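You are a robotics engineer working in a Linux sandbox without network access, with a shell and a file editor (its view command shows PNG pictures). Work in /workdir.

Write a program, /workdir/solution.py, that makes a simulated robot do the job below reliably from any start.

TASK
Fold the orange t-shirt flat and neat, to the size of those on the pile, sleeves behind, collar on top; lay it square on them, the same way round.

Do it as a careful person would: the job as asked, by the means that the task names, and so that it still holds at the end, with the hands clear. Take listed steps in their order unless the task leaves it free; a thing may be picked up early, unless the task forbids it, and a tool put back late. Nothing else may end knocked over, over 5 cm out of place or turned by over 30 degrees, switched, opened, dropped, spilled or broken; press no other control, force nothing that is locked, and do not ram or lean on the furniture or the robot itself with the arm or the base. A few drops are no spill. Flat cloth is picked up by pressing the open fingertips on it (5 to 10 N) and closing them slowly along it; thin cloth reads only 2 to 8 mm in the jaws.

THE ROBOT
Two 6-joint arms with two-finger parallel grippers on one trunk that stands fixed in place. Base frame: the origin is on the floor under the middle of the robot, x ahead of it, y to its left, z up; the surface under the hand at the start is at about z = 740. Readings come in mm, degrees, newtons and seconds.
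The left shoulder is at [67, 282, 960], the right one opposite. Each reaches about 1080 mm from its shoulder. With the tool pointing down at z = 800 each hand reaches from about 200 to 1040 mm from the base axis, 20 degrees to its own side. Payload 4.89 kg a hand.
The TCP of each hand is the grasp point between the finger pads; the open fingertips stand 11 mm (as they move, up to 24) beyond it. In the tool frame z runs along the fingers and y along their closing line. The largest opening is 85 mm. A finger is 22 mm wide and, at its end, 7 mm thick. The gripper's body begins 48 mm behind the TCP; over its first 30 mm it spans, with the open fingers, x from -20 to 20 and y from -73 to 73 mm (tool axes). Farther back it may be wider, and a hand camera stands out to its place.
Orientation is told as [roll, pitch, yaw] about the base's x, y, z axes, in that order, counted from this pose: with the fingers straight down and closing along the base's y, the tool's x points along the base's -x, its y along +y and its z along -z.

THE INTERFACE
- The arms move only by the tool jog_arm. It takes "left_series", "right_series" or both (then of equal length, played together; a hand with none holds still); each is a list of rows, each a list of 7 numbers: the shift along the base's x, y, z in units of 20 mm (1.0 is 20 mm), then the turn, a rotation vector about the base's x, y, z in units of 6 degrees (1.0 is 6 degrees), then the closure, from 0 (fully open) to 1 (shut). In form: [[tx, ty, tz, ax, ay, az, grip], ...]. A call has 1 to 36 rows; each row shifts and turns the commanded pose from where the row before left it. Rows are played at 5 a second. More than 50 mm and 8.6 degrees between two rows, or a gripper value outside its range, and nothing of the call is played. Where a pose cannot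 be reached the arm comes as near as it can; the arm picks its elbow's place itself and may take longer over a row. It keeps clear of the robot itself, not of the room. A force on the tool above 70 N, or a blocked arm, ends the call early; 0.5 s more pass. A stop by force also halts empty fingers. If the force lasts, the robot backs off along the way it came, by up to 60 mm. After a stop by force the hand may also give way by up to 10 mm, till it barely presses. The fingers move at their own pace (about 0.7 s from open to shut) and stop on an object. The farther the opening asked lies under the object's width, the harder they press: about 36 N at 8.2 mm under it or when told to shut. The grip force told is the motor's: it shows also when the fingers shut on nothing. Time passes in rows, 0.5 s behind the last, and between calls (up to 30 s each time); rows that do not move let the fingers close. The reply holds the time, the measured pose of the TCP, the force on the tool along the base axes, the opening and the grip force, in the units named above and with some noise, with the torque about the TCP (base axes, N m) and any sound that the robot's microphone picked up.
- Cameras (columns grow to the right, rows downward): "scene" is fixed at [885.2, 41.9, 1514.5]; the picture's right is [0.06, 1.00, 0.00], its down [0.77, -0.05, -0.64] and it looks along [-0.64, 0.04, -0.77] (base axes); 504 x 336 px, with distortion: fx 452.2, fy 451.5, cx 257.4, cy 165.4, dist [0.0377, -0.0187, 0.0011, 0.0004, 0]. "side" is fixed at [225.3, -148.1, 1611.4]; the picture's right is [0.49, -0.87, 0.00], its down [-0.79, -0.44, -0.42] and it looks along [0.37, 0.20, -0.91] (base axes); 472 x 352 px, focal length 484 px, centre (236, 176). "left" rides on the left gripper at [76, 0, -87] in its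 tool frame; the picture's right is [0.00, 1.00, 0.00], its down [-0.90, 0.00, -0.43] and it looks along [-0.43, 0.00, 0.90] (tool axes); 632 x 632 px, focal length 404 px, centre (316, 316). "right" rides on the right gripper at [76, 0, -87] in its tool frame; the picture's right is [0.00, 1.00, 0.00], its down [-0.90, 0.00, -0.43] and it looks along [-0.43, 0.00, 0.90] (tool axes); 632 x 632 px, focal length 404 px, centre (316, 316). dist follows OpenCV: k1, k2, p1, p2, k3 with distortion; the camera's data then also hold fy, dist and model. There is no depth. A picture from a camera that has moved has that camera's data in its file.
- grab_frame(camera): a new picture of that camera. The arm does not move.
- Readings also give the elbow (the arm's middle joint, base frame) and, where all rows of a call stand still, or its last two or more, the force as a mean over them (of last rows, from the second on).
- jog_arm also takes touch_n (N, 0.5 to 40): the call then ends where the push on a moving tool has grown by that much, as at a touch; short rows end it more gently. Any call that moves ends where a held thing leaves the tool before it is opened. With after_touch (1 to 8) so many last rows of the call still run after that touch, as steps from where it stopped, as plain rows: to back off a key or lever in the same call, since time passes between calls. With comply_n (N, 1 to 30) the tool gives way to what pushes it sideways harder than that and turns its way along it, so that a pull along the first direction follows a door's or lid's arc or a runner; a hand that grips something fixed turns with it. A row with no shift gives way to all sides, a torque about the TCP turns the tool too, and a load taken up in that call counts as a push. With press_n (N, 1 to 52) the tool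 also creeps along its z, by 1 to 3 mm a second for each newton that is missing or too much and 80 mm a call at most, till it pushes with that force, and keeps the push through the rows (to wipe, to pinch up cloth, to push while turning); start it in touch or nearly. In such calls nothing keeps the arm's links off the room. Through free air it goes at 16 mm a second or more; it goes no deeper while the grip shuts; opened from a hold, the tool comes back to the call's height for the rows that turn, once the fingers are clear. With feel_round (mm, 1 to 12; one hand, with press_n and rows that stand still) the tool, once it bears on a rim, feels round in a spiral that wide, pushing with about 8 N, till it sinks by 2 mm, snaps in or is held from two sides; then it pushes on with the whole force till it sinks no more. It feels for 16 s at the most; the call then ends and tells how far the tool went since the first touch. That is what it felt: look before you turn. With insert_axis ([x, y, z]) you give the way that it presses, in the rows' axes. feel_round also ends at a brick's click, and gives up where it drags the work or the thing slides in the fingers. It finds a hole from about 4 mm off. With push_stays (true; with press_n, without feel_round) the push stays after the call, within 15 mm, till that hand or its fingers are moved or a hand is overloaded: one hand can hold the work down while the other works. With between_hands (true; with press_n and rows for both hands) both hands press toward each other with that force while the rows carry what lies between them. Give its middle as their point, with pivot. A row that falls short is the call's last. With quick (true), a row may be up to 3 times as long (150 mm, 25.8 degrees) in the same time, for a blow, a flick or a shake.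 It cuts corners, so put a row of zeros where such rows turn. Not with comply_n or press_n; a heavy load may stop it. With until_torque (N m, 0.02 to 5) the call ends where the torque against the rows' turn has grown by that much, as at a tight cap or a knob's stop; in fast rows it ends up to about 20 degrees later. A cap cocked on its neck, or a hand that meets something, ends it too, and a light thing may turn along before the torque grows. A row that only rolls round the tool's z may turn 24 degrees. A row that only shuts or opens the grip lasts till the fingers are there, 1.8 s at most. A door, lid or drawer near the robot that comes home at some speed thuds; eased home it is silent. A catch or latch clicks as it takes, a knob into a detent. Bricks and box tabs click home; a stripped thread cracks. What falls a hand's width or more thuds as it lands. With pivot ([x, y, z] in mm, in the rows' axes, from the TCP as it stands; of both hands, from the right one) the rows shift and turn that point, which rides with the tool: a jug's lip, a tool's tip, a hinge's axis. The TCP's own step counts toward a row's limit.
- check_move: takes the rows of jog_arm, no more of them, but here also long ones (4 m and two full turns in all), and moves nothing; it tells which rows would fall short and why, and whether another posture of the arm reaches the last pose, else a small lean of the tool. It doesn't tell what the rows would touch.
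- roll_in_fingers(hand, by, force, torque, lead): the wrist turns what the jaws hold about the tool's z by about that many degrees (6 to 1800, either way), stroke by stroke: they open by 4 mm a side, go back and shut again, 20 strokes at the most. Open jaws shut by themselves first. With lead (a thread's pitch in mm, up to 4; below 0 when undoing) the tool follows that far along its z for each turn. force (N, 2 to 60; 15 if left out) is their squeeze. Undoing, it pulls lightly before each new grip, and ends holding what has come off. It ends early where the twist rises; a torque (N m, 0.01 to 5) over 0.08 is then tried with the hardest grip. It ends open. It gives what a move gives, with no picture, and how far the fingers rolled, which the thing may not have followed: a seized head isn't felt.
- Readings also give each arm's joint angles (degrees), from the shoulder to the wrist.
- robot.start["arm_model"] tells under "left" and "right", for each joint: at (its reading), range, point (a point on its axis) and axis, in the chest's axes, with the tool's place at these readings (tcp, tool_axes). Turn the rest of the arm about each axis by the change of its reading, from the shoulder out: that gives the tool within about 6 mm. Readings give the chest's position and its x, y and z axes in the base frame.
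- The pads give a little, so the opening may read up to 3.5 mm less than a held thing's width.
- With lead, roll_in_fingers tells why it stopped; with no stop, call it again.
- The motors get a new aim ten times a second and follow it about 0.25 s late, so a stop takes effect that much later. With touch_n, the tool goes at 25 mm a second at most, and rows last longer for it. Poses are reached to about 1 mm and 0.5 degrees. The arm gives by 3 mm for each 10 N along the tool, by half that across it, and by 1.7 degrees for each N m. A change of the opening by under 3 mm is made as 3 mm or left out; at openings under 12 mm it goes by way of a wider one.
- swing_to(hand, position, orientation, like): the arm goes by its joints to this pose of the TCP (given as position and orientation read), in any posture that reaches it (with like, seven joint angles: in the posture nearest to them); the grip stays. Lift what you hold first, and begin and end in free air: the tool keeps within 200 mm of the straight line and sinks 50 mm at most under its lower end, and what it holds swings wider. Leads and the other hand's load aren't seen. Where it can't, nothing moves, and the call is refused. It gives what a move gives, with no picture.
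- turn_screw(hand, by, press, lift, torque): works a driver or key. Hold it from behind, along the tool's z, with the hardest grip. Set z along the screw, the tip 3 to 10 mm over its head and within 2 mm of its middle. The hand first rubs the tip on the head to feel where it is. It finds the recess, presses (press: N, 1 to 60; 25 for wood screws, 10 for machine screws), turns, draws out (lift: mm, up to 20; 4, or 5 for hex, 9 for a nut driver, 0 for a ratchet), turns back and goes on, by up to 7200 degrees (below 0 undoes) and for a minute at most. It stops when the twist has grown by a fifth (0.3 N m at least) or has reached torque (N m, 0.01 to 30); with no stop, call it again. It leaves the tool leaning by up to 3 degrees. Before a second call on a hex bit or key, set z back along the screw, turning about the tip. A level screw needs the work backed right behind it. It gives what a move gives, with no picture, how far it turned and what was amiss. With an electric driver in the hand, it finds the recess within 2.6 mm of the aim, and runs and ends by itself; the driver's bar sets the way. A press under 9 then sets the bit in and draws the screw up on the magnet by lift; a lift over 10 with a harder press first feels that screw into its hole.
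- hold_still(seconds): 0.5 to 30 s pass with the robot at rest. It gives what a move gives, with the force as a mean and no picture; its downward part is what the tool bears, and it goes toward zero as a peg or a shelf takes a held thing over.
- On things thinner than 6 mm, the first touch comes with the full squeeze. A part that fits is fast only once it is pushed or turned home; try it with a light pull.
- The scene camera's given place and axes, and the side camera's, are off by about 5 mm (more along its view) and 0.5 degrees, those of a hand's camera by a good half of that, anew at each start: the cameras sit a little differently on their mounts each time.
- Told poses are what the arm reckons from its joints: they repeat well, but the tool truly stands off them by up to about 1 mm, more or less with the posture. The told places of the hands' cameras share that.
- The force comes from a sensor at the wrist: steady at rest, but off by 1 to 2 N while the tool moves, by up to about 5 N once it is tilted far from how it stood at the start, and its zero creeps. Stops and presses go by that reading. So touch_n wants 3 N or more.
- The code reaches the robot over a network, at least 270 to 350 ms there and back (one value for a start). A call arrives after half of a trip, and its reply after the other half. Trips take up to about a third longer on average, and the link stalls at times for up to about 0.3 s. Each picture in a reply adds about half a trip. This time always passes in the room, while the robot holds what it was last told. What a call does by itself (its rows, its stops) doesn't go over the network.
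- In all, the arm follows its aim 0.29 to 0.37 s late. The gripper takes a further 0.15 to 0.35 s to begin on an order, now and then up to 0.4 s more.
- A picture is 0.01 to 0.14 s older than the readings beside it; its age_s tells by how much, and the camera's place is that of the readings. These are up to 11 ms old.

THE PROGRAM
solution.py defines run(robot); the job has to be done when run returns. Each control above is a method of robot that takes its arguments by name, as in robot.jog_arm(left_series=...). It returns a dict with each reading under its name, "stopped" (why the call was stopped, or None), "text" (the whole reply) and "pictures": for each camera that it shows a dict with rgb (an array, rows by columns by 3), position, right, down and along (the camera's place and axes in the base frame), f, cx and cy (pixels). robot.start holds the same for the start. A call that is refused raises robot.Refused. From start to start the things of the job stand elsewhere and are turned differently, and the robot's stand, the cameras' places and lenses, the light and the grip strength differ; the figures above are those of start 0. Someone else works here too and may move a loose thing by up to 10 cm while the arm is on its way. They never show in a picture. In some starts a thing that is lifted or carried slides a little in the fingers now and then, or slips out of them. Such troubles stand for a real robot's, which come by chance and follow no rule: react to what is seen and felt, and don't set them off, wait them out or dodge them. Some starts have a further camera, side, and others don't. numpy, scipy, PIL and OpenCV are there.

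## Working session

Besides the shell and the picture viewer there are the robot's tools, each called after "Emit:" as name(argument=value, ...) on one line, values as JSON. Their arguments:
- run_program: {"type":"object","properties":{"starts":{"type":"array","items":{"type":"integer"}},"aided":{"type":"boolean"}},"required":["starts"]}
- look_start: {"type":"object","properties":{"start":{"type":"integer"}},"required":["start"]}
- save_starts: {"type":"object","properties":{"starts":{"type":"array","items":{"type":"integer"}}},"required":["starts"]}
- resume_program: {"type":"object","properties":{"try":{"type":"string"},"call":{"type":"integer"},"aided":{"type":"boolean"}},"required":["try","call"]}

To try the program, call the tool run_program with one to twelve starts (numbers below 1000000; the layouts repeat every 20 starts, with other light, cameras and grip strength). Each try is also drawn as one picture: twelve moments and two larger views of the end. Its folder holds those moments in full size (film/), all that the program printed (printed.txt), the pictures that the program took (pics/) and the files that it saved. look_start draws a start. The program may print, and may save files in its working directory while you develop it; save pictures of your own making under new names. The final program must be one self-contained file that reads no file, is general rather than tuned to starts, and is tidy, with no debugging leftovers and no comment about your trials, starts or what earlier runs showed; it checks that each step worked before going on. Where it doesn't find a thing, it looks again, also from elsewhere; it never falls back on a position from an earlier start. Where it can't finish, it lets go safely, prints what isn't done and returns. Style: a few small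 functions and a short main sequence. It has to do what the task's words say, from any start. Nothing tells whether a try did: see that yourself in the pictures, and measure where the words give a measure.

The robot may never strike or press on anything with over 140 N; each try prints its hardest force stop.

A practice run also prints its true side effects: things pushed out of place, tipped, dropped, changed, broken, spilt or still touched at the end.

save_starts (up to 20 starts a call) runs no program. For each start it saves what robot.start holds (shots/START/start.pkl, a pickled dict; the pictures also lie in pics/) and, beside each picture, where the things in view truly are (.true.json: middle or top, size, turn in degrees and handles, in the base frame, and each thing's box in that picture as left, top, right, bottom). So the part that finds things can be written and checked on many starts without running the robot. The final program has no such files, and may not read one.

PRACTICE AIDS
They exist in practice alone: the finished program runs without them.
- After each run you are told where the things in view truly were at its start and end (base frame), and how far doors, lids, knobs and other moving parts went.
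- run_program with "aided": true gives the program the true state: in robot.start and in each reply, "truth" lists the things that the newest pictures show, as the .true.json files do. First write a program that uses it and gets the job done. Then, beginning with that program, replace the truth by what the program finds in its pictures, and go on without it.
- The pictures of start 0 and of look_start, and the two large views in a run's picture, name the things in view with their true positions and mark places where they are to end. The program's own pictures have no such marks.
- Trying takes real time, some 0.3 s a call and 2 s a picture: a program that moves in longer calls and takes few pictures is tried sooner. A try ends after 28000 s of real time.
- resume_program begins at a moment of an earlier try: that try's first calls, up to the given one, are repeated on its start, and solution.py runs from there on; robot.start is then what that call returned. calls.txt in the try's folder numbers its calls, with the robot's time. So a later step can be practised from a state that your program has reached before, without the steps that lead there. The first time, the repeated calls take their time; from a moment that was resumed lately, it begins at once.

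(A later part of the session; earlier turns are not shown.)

View /workdir/pics/m.png

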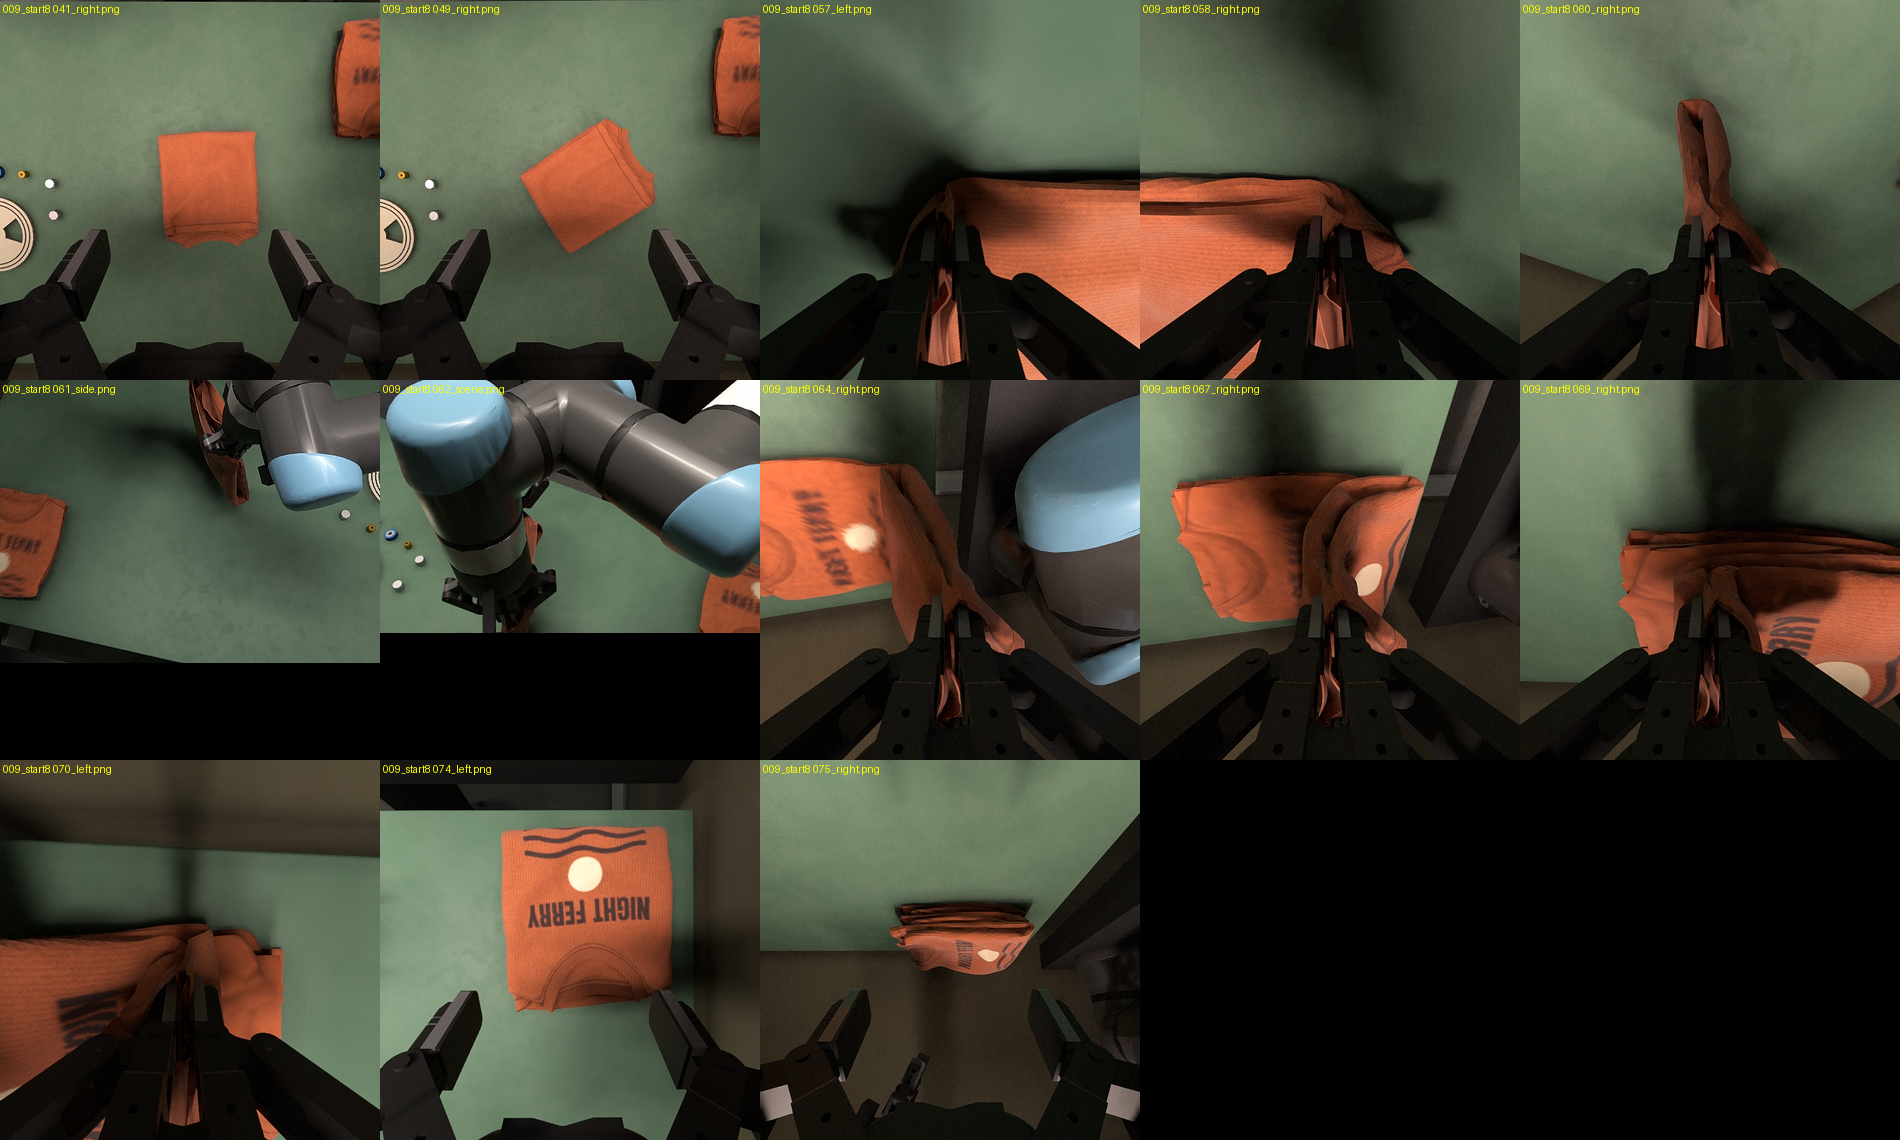

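```bash
cd /workdir && ls . dev runs && cat dev/lib.py dev/sides.py dev/e3.py dev/e6.py
```

```text
.:
dev
pics
runs
shots
solution.py
start0
summ.py

dev:
e1.py
e2.py
e3.py
e4.py
e5.py
e6.py
k1.py
k2.py
kin.py
lib.py
mont.py
omont.py
sides.py
vis.py

runs:
002_start1
003_start0
004_start0
004_start2
004_start3
004_start4
005_start0
005_start2
005_start3
005_start4
005_start6
005_start7
005_start8
005_start9
006_start8
007_start8
008_start8
009_start8
import time, pickle
import numpy as np, cv2
from scipy.spatial.transform import Rotation as Rot
HANDS=('left','right')
def print(*a):
    with open('log.txt','a') as f: f.write(' '.join(map(str,a))+'\n')
def I(v): return '('+' '.join('%.0f'%x for x in v)+')'
def rpy(r=0,p=0,y=0): return Rot.from_euler('xyz',[r,p,y],degrees=True)
class Arms:
    def __init__(s,robot):
        s.robot=robot; s.last=robot.start; s.n=0
        s.grip={h:(1.0 if robot.start[h+'_grasp_force']>8 else float(np.clip(1-robot.start[h+'_width']/85,0,1))) for h in HANDS}
        s.t0=time.time()
    def pos(s,h): return np.array(s.last[h+'_position'],float)
    def rot(s,h): return rpy(*s.last[h+'_orientation'])
    def rows(s,ways,step=40,turn=8):
        """ways: {hand:[(pos,rot,grip),...]}"""
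        cur={h:(s.pos(h),s.rot(h),s.grip[h]) for h in ways}
        out={h:[] for h in ways}
        for k in range(len(next(iter(ways.values())))):
            d={};n=1
            for h in ways:
                p,r,g=ways[h][k]; p0,r0,g0=cur[h]
                p=p0 if p is None else np.array(p,float); r=r0 if r is None else r; g=g0 if g is None else g
                rv=(r*r0.inv()).as_rotvec(degrees=True)
                n=max(n,int(np.ceil(np.linalg.norm(p-p0)/step)),int(np.ceil(np.linalg.norm(rv)/turn)))
                d[h]=(p-p0,rv,g); cur[h]=(p,r,g)
            for h in ways:
                out[h]+=[[*map(float,d[h][0]/20/n),*map(float,d[h][1]/6/n),float(d[h][2])]]*n
        return out
    def play(s,rows,tag='',**kw):
        n=len(next(iter(rows.values())))
        for i in range(0,n,36):
            s.last=s.robot.jog_arm(**{h+'_series':rows[h][i:i+36] for h in rows},**kw)
            for h in rows: s.grip[h]=rows[h][min(n,i+36)-1][6]
            s.log(tag,rows)
            if s.last['stopped']: break
        return s.last
    def log(s,tag,hands=HANDS):
        L=s.last
        print('%-10s t=%.1f real=%.0f'%(tag,L['t'],time.time()-s.t0),' | '.join('%s %s %s F%s w%.1f g%.0f'%(h[0],I(L[h+'_position']),I(L[h+'_orientation']),I(L[h+'_ft_force']),L[h+'_width'],L[h+'_grasp_force']) for h in hands),(L['stopped'] or '')[:90],list(L.get('pictures',{})) or '')
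    def move(s,ways,tag='',step=40,turn=8,**kw):
        return s.play(s.rows(ways,step,turn),tag,**kw)
    def check(s,ways):
        r=s.rows(ways,150,25)
        print('check',s.robot.check_move(**{h+'_series':r[h] for h in r})['text'])
    def pic(s,cam,tag=''):
        r=s.robot.grab_frame(camera=cam); p=r['pictures'][cam]
        for t in r.get('truth',[]) or []:
            if t['name']=='orange t-shirt': print('   truth',tag,t)
        return p
def tiplen(w): return 24-57+np.sqrt(57**2-(w/2-5.7)**2)
def G(w): return float(1-w/85)
def tip(p,R,w):
    "waypoint with the midpoint of the fingertips at p"
    return (np.array(p,float)+R.apply([0,0,tiplen(w)]),R,G(w))
class Frame:
    def __init__(s,o,yaw):
        s.o=np.array([o[0],o[1],740.]); s.yaw=yaw; s.R=rpy(0,0,yaw)
    def __call__(s,u,v,z): return s.o+s.R.apply([u,v,z])
    def rot(s,r=0,p=0,y=0): return s.R*rpy(r,p,0)*rpy(0,0,y)
    def loc(s,p): return s.R.inv().apply(np.array(p,float)-s.o)
def truth(r):
    return [t for t in r['truth'] if t['name']=='orange t-shirt'][0]
def pic(A,cam,tag=''):
    r=A.robot.grab_frame(camera=cam)
    try:
        T=truth(r); A.T=T; print('   truth',tag,'c',I(T['centre']),'top',T['top_z'],'own',*map(I,T['own_corners']),'neck',I(T['neck']),T['lies_open'])
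    except Exception: pass
    return r['pictures'][cam]
def which(robot,xs): return int(np.argmin([abs(robot.start['left_position'][0]-x) for x in xs]))
def lookat(cam,target,yaw=None):
    cam=np.array(cam,float); d=np.array(target,float)-cam
    yaw=np.degrees(np.arctan2(d[1],d[0])); down=np.degrees(np.arctan2(np.hypot(d[0],d[1]),-d[2]))
    R=rpy(0,25.5-down,yaw)
    return (cam-R.apply([-76,0,87]),R,0)
def pinch(A,w0,hands=HANDS,force=6,n=4):
    A.play({h:[[0]*6+[G(w0)]]*2+[[0]*6+[G(x)] for x in np.linspace(w0,0,n+1)[1:]]+[[0]*6+[1]] for h in hands},'pinch',press_n=force)
def side(A,F,s,bite=33,w0=38):
    near,far=('right','left') if s<0 else ('left','right')
    E={near:(22,182,105),far:(368,281,115)}
    R=F.rot()
    mid={h:E[h][1]-bite+w0/2 for h in E}
    A.move({h:[tip(F(E[h][0],90 if h=='left' else -90,150),R,w0),tip(F(E[h][0],s*mid[h],60),R,w0),tip(F(E[h][0],s*mid[h],7),R,w0)] for h in E},'above')
    pinch(A,w0)
    F=Frame(F(0,s*(w0/2-2),0),F.yaw)
    ways={h:[] for h in E}; rel={}
    for h in E:
        W=E[h][2]; L=E[h][1]-bite-W
        for t in np.radians(np.arange(15,181,15)):
            k=t/np.pi
            ways[h].append(tip(F(E[h][0],s*(W+(L-8*k)*np.cos(t)),3+0.85*L*np.sin(t)+11*k),R,0))
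        v=W-(L-8); wo=24; z=10 if h==near or s<0 else 13
        rel[h]=[tip(F(E[h][0],s*v,14),R,wo)]*2+[tip(F(E[h][0],s*(v-50),z),R,wo),tip(F(E[h][0],s*(v-60),z+40),R,wo)]
    A.move(ways,'arc')
    A.move(rel,'release',step=20)
    A.move({h:[(A.pos(h)+[0,0,60],F.rot(),0),tip(F(E[h][0],150 if h=='left' else -150,150),R,85)] for h in E},'up')
    return F
def look(A,x=600):
    A.move({'left':[([A.pos('left')[0],250,1000],None,0),([450,330,1050],rpy(0,20,0),0)],'right':[([A.pos('right')[0],-100,1000],None,0),([x,0,1170],rpy(0,20,0),0)]},'look')
    pic(A,'right')
def strip(A):
    T=truth(A.robot.start)
    c=np.array(T['own_corners']); v=c[1]-c[0]
    F=Frame((c[0]+c[1])/2,np.degrees(np.arctan2(-v[0],v[1])))
    F=side(A,F,-1)
    F=side(A,F,1)
    look(A)
    return Frame(F(-3,-2,0),F.yaw)
def pics(A,*cams):
    for c in cams: pic(A,c)
def cross(A,F,d,height,tilt):
    "d=+1: hem to collar, d=-1: collar to hem"
    w0=48; Y={'left':-90,'right':90}; V={'left':78,'right':-78}
    g=40 if d>0 else 440
    mid=g-d*w0/2
    A.move({h:[tip(F(mid,V[h]*2,150),F.rot(0,0,Y[h]),w0),tip(F(mid,V[h],60),F.rot(0,0,Y[h]),w0),tip(F(mid,V[h],12),F.rot(0,0,Y[h]),w0)] for h in HANDS},'above')
    pinch(A,w0,n=5)
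    pics(A,'left','right')
    F=Frame(F(-d*(w0/2-3),0,0),F.yaw)
    U=238; L=abs(g-U)
    def arc(angs): return {h:[tip(F(U-d*L*np.cos(t),V[h],5+height*L*np.sin(t)+20*t/np.pi),F.rot(0,d*tilt*t/np.pi,Y[h]),0) for t in np.radians(angs)] for h in HANDS}
    A.move(arc(np.arange(10,121,10)),'arc1')
    pics(A,'left','right','scene')
    A.move(arc(np.arange(130,181,10)),'arc2')
    pics(A,'left','right')
    e=U+d*L; wo=26; z=20+(wo/2+7)*np.sin(np.radians(tilt))
    A.move({h:[tip(F(e,V[h],max(25,z)),F.rot(0,d*tilt,Y[h]),wo)]*2+[tip(F(e+d*50,V[h],z),F.rot(0,d*tilt,Y[h]),wo),tip(F(e+d*55,V[h],z+50),F.rot(0,d*tilt,Y[h]),wo)] for h in HANDS},'release',step=20)
    A.move({h:[tip(F(e,V[h]*2,120),F.rot(0,0,Y[h]),85)] for h in HANDS},'up')
    pics(A,'left','right')
    return Frame(F(U+d*120,0,0),F.yaw)
def spin(A,P,force):
    A.move({'right':[tip(P(0,0,150),P.rot(0,0,-90),85),tip(P(0,0,30),P.rot(0,0,-90),85)]},'above')
    A.play({'right':[[0]*7]*2+[[0,0,0,0,0,1.25,0]]*12},'spin',press_n=force)
    pics(A,'right')
    A.play({'right':[[0,0,0,0,0,1.25,0]]*12},'spin',press_n=force)
    A.move({'right':[(A.pos('right')+[0,0,100],None,None)]},'up')
def run(robot):
    A=Arms(robot)
    k=which(robot,[598.9,604.8,687.6,671.1,610.9,616.9,517.9,695.4])
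    d,height,tilt,force=[(-1,.8,0,4),(-1,.45,0,2),(-1,.3,20,7),(-1,.6,20,4),(1,.7,0,4),(1,.5,40,2),(1,.4,0,7),(1,.8,25,4)][k]
    print('variant',k)
    F=strip(A)
    P=cross(A,F,d,height,tilt)
    look(A)
    spin(A,P,force)
    look(A)
S=lambda *L:{h:[x[h] for x in L] for h in HANDS}
SG={'left':1,'right':-1}
def spinW(C,a,z,w=40,turn=120):
    F=Frame(C.o,C.yaw+a)
    return {h:tip(F(SG[h]*78,SG[h]*68,z),F.rot(0,0,-turn/2),w) for h in HANDS}
def endW(F,u,z,w,lean,t=0,V=78):
    "F.x points from the held end to the fold while it lies face down"
    return {h:tip(F(u,SG[h]*V,z),F.R*rpy(0,t)*rpy(lean[h])*rpy(0,0,-90*SG[h]),w) for h in HANDS}
def plan(C,P,turn=120):
    E=Frame(Frame(C.o,C.yaw+turn)(113,0,0),C.yaw+turn-180)
    w0=58; bite=50; mid=bite-w0/2; L=176
    l0={'left':0,'right':8}; l1={'left':16,'right':16}
    grip=[endW(E,mid,100,w0,l0,-5,100),endW(E,mid,50,w0,l0,-5),endW(E,mid,14,w0,l0,-5)]
    lift=[endW(E,mid+L-L*np.cos(t),5+(L+15)*np.sin(t),0,l0) for t in np.radians(np.arange(10,71,10))]+[endW(E,mid+130,260,0,l0)]
    carry=[endW(P,-122,260,0,l1,15)]
    lay=[endW(P,-122,50+L,0,l1,15)]+[endW(P,-122+(L-5)*np.sin(t),62+(L-25)*np.cos(t),0,l1,15*np.cos(t)) for t in np.radians(np.arange(10,91,10))]
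    e=-122+L-5
    rel=[endW(P,e,62,30,l1)]*2+[endW(P,e+60,62,30,l1),endW(P,e+70,130,30,l1)]
    return w0,grip,lift,carry,lay,rel
def run(robot):
    A=Arms(robot)
    C=Frame(Frame((486,39),2.5)(113,0,0),2.5); P=Frame((373,404),3)
    A.move(S(spinW(C,0,120),spinW(C,0,14)),'above')
    A.play({h:[[0]*6+[G(40)]]*2 for h in HANDS},'press',press_n=5)
    r=A.rows(S(*[spinW(C,a,14) for a in np.arange(0,121,6)]))
    r={h:[x[:2]+[0]+x[3:] for x in r[h][1:]] for h in r}
    A.play(r,'spin',press_n=5)
    A.move(S(spinW(C,120,120)),'up')
    look(A)
    w0,grip,lift,carry,lay,rel=plan(C,P)
    A.move({'left':[(None,None,None)],'right':[([450,-50,950],rpy(),None)]},'pre')
    A.check(S(*grip,*lift,*carry,*lay[::2],*rel[2:]))
    A.move(S(*grip),'above')
    pinch(A,w0,n=5)
    pics(A,'left','right')
    A.move(S(*lift),'lift')
    pics(A,'right','side','scene')
    A.move(S(*carry),'carry')
    pics(A,'right')
    A.move(S(*lay[:5]),'lay')
    pics(A,'right')
    A.move(S(*lay[5:]),'lay')
    pics(A,'right','left')
    A.move(S(*rel),'release',step=20)
    A.move({'right':[([400,50,1000],rpy(0,0,90),0),lookat((400,-50,950),(400,400,800))],'left':[(None,None,0),([450,380,1000],rpy(0,25,0),0)]},'look')
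    pics(A,'left','right')
```

```bash
cd /workdir && cat dev/kin.py dev/k2.py dev/vis.py dev/mont.py dev/omont.py summ.py; ls runs/005_start8 runs/005_start8/pics runs/009_start8 runs/009_start8/pics; cat runs/005_start8/calls.txt | cut -c1-150
```

```text
import pickle,numpy as np
from scipy.spatial.transform import Rotation as Rot
_S=pickle.load(open('/workdir/shots/0/start.pkl','rb'))['arm_model']
J=[0,1,3,4,5,6]
def fk(h,q):
    m=_S[h]; R=np.eye(3); t=np.zeros(3); pts=[]; ax=[]
    for j,a in zip(J,q):
        p=R@np.array(m['point'][j])+t; w=R@np.array(m['axis'][j]); w/=np.linalg.norm(w); pts.append(p+[0,0,960]); ax.append(w)
        Q=Rot.from_rotvec(w*np.radians(a-m['at'][j])).as_matrix(); R=Q@R; t=Q@(t-p)+p
    return np.array(pts),np.array(ax),R@np.array(m['tcp'])+t+[0,0,960],R
def q0(h): return np.array([_S[h]['at'][j] for j in J])
def ik(h,p,R,q):
    q=q.copy(); lim=np.array([_S[h]['range'][j] for j in J])
    for _ in range(200):
        pts,ax,tcp,Rc=fk(h,q)
        e=np.r_[p-tcp,200*(R*Rot.from_matrix(Rc).inv()).as_rotvec()]
        n=np.linalg.norm(e)
        if n<.2: break
        Jm=np.vstack([np.cross(ax,tcp-pts).T,200*ax.T])
        q=np.clip(q+np.degrees(Jm.T@np.linalg.solve(Jm@Jm.T+100*np.eye(6),e*min(1,40/n))),lim[:,0],lim[:,1])
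    return q,n
def caps(h,q):
    P,a,tcp,R=fk(h,q); inn=(P[1]-P[0])/138; up=R@[0,0,1]; w3=P[5]+100*up; f=(w3-P[4])/100
    ue=P[2]+131*inn
    return {'sh':(P[0],P[1]+10*inn,62),'upper':(P[1],ue,52),'elbow':(ue+10*inn,P[2]+5*inn,60),'fore':(P[2],P[3],40),'w1':(P[3]-20*inn,P[4],42),'w2':(P[4]-20*f,w3,42),'tool':(w3+20*up,tcp+100*up,42),
            'cam':(tcp+R@[-76,0,95],tcp+R@[-40,0,120],20),'fing':(tcp+R@[0,35,55],tcp+R@[0,-35,55],22)}
def spheres(h,q):
    N=[];C=[];Rr=[]
    for n,(a,b,r) in caps(h,q).items():
        k=int(np.linalg.norm(a-b)/15)+2
        for t in np.linspace(0,1,k): N.append(n);C.append(a+(b-a)*t);Rr.append(r)
    return N,np.array(C),np.array(Rr)
def report(poses,Q=None,tag='',show=True):
    Q=Q or {h:q0(h) for h in poses}; s=tag+' '; S={}; res={}
    for h,(p,R,*_) in poses.items():
        Q[h],e=ik(h,np.array(p,float),R,Q.get(h,q0(h))); S[h]=spheres(h,Q[h]); res[h]=e
        s+='%s %s%s '%(h[0],np.round(Q[h]).astype(int).tolist(),' SHORT %.0f'%e if e>1 else '')
    if len(S)==2:
        (n1,c1,r1),(n2,c2,r2)=S['left'],S['right']
        D=np.linalg.norm(c1[:,None]-c2[None],axis=2)-r1[:,None]-r2; i,j=np.unravel_index(D.argmin(),D.shape)
        s+='gap %.0f %s/%s '%(D[i,j],n1[i],n2[j]); res['gap']=D[i,j]
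    if 'left' in S:
        n1,c1,r1=S['left']; i=np.argmax(c1[:,1]+r1); s+='ymax %.0f %s'%(c1[i,1]+r1[i],n1[i]); res['ymax']=c1[i,1]+r1[i]
    if show: __builtins__['print'](s) if isinstance(__builtins__,dict) else __builtins__.print(s)
    return Q,res
import sys; sys.path.insert(0,'dev')
from lib import *; from kin import *
exec(open('dev/e6.py').read())
from builtins import print
C=Frame(Frame((486,39),2.5)(113,0,0),2.5)
Q=None
for a in (0,60,120): Q,_=report(spinW(C,a,14),Q,'spin')
for P in (Frame((373,404),3),Frame((428,422),3),Frame((360,410),-1),Frame((362,366),5),Frame((390,402),12),Frame((408,487),0)):
    w0,grip,lift,carry,lay,rel=plan(C,P); Q=None; print(P.o)
    for tag,w in (('grip',grip[-1]),('lift',lift[-1]),('carry',carry[0]),('lay0',lay[0]),('mid',lay[4]),('end',lay[-1]),('sweep',rel[-1])):
        Q,_=report(w,Q,tag,show=tag not in('grip','lift','lay0') or P.o[0]==373)
import json,glob,numpy as np,cv2
from PIL import Image
def load(f):
    f=glob.glob(f)[0]
    p=json.load(open(f.replace('.png','.json'))); p={k:(np.array(v) if isinstance(v,list) else v) for k,v in p.items()}
    p['rgb']=np.array(Image.open(f).convert('RGB')); return p
def ortho(p,z,x0,x1,y0,y1,s=1.0):
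    """rows: x from x1 down to x0 ; cols: y from y1 to y0 (as seen by the robot)"""
    X,Y=np.meshgrid(np.arange(x1,x0,-s),np.arange(y1,y0,-s),indexing='ij')
    d=np.stack([X,Y,np.full_like(X,z,dtype=float)],-1)-p['position']
    a=d@p['along']; u=p['cx']+p['f']*(d@p['right'])/a; v=p['cy']+p['f']*(d@p['down'])/a
    return cv2.remap(p['rgb'],(u-.5).astype('f4'),(v-.5).astype('f4'),cv2.INTER_CUBIC)
def grid(im,x0,x1,y0,y1,s=1.0,g=50):
    im=im.copy(); o=im.copy()
    for x in range(int(np.ceil(x0/g))*g,int(x1),g):
        r=int((x1-x)/s); cv2.line(o,(0,r),(im.shape[1],r),(255,255,255),1)
    for y in range(int(np.ceil(y0/g))*g,int(y1),g):
        c=int((y1-y)/s); cv2.line(o,(c,0),(c,im.shape[0]),(255,255,255),1)
    im=cv2.addWeighted(im,.8,o,.2,0)
    for x in range(int(np.ceil(x0/g))*g,int(x1),g): cv2.putText(im,str(x),(0,int((x1-x)/s)),0,.35,(255,255,0))
    for y in range(int(np.ceil(y0/g))*g,int(y1),g): cv2.putText(im,str(y),(int((y1-y)/s),10),0,.35,(255,255,0))
    return im
import sys,glob
from PIL import Image,ImageDraw
d=sys.argv[1]; cols=int(sys.argv[2]); w=int(sys.argv[3])
fs=[]
for a in sys.argv[4:]: fs+=sorted(glob.glob(f'runs/{d}*/pics/{a}*.png')) or sorted(glob.glob(f'runs/{d}*/{a}*.png'))
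if not sys.argv[4:]: fs=[f for f in sorted(glob.glob(f'runs/{d}*/pics/*.png')) if '/000_' not in f]
rows=(len(fs)+cols-1)//cols
M=Image.new('RGB',(cols*w,rows*w))
for i,f in enumerate(fs):
    im=Image.open(f).convert('RGB'); k=w/max(im.size); im=im.resize((int(im.width*k),int(im.height*k)),Image.LANCZOS)
    ImageDraw.Draw(im).text((3,3),f.split('/')[1][:14]+' '+f.split('/')[-1],fill='yellow'); M.paste(im,(i%cols*w,i//cols*w))
M.save('pics/m.png'); print(len(fs),M.size)
import sys; sys.path.insert(0,'dev')
from vis import *
# usage: omont run cam index z x0 x1 y0 y1 scale cols
run,cam,idx=sys.argv[1],sys.argv[2],[int(i) for i in sys.argv[3].split(',')]; z,*B=map(float,sys.argv[4:9]); s=float(sys.argv[9]); cols=int(sys.argv[10])
ims=[]
for d in sorted(glob.glob(f'runs/{run}*')):
    fs=[f for f in sorted(glob.glob(f'{d}/pics/*_{cam}.png')) if '/000_' not in f]
    for i in idx:
        try: f=fs[i]
        except IndexError: continue
        im=grid(ortho(load(f),z,*B,s),*B,s); cv2.putText(im,d[5:]+' '+f.split('/')[-1],(30,im.shape[0]-6),0,.45,(255,255,0)); ims.append(im)
while len(ims)%cols: ims.append(ims[0]*0)
Image.fromarray(np.vstack([np.hstack(ims[i:i+cols]) for i in range(0,len(ims),cols)])).save('pics/m.png')
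import json,glob,pickle,sys,numpy as np
from PIL import Image
ids=[int(a) for a in sys.argv[1:]] or range(20)
for i in ids:
    d={}
    for f in glob.glob(f'shots/{i}/pics/*.true.json'):
        for t in json.load(open(f))['things']:
            d[(t['name'],tuple(t['centre']))]=t
    s=pickle.load(open(f'shots/{i}/start.pkl','rb'))
    print(i,'L',s['left_position'],'R',s['right_position'],list(s['pictures']), 'scene',s['pictures']['scene']['position'])
    oth=[]
    for (n,c),t in d.items():
        if 'neck' in t:
            c_=np.array(t['own_corners']); h=c_[1]-c_[0]
            print('   ',n,c,'hem %.0f ang %.1f'%(np.linalg.norm(h),np.degrees(np.arctan2(-h[0],h[1]))),t['own_corners'],t['neck'])
        elif 'folded' in n: print('   ',n,c,t['size'],t['yaw'])
        else: oth.append((n[:6],int(c[0]),int(c[1])))
    print('    ',oth)
runs/005_start8:
calls.txt
film
film.png
log.txt
pics
printed.txt
solution.py

runs/005_start8/pics:
000_left.json
000_left.png
000_right.json
000_right.png
000_scene.json
000_scene.png
000_side.json
000_side.png
018_right.json
018_right.png
022_left.json
022_left.png
023_right.json
023_right.png
025_left.json
025_left.png
026_right.json
026_right.png
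028_scene.json
028_scene.png
030_left.json
030_left.png
031_right.json
031_right.png
035_left.json
035_left.png
036_right.json
036_right.png
039_right.json
039_right.png
043_right.json
043_right.png
048_right.json
048_right.png

runs/009_start8:
calls.txt
film
film.png
log.txt
pics
printed.txt
solution.py

runs/009_start8/pics:
041_right.json
041_right.png
049_right.json
049_right.png
057_left.json
057_left.png
058_right.json
058_right.png
060_right.json
060_right.png
061_side.json
061_side.png
062_scene.json
062_scene.png
064_right.json
064_right.png
067_right.json
067_right.png
069_right.json
069_right.png
070_left.json
070_left.png
074_left.json
074_left.png
075_right.json
075_right.png
1 4.8 s jog_arm
2 13.2 s jog_arm
3 16.7 s jog_arm
4 19.4 s jog_arm
5 21.7 s jog_arm
6 26.8 s jog_arm
7 39.8 s jog_arm
8 43.1 s jog_arm
9 45.7 s jog_arm
10 48.5 s jog_arm
11 51.4 s jog_arm
12 51.7 s grab_frame
13 56.3 s jog_arm
14 64.7 s jog_arm
15 65.0 s grab_frame
16 65.5 s grab_frame
17 69.0 s jog_arm
18 69.3 s grab_frame
19 69.7 s grab_frame
20 70.2 s grab_frame
21 72.5 s jog_arm
22 72.8 s grab_frame
23 73.2 s grab_frame
24 76.0 s jog_arm
25 78.2 s jog_arm
26 78.5 s grab_frame
27 79.0 s grab_frame
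28 83.2 s jog_arm
29 83.5 s grab_frame
30 87.6 s jog_arm
31 91.4 s jog_arm
32 91.7 s grab_frame
33 95.3 s jog_arm
34 96.9 s jog_arm
35 101.5 s jog_arm
36 101.8 s grab_frame
```

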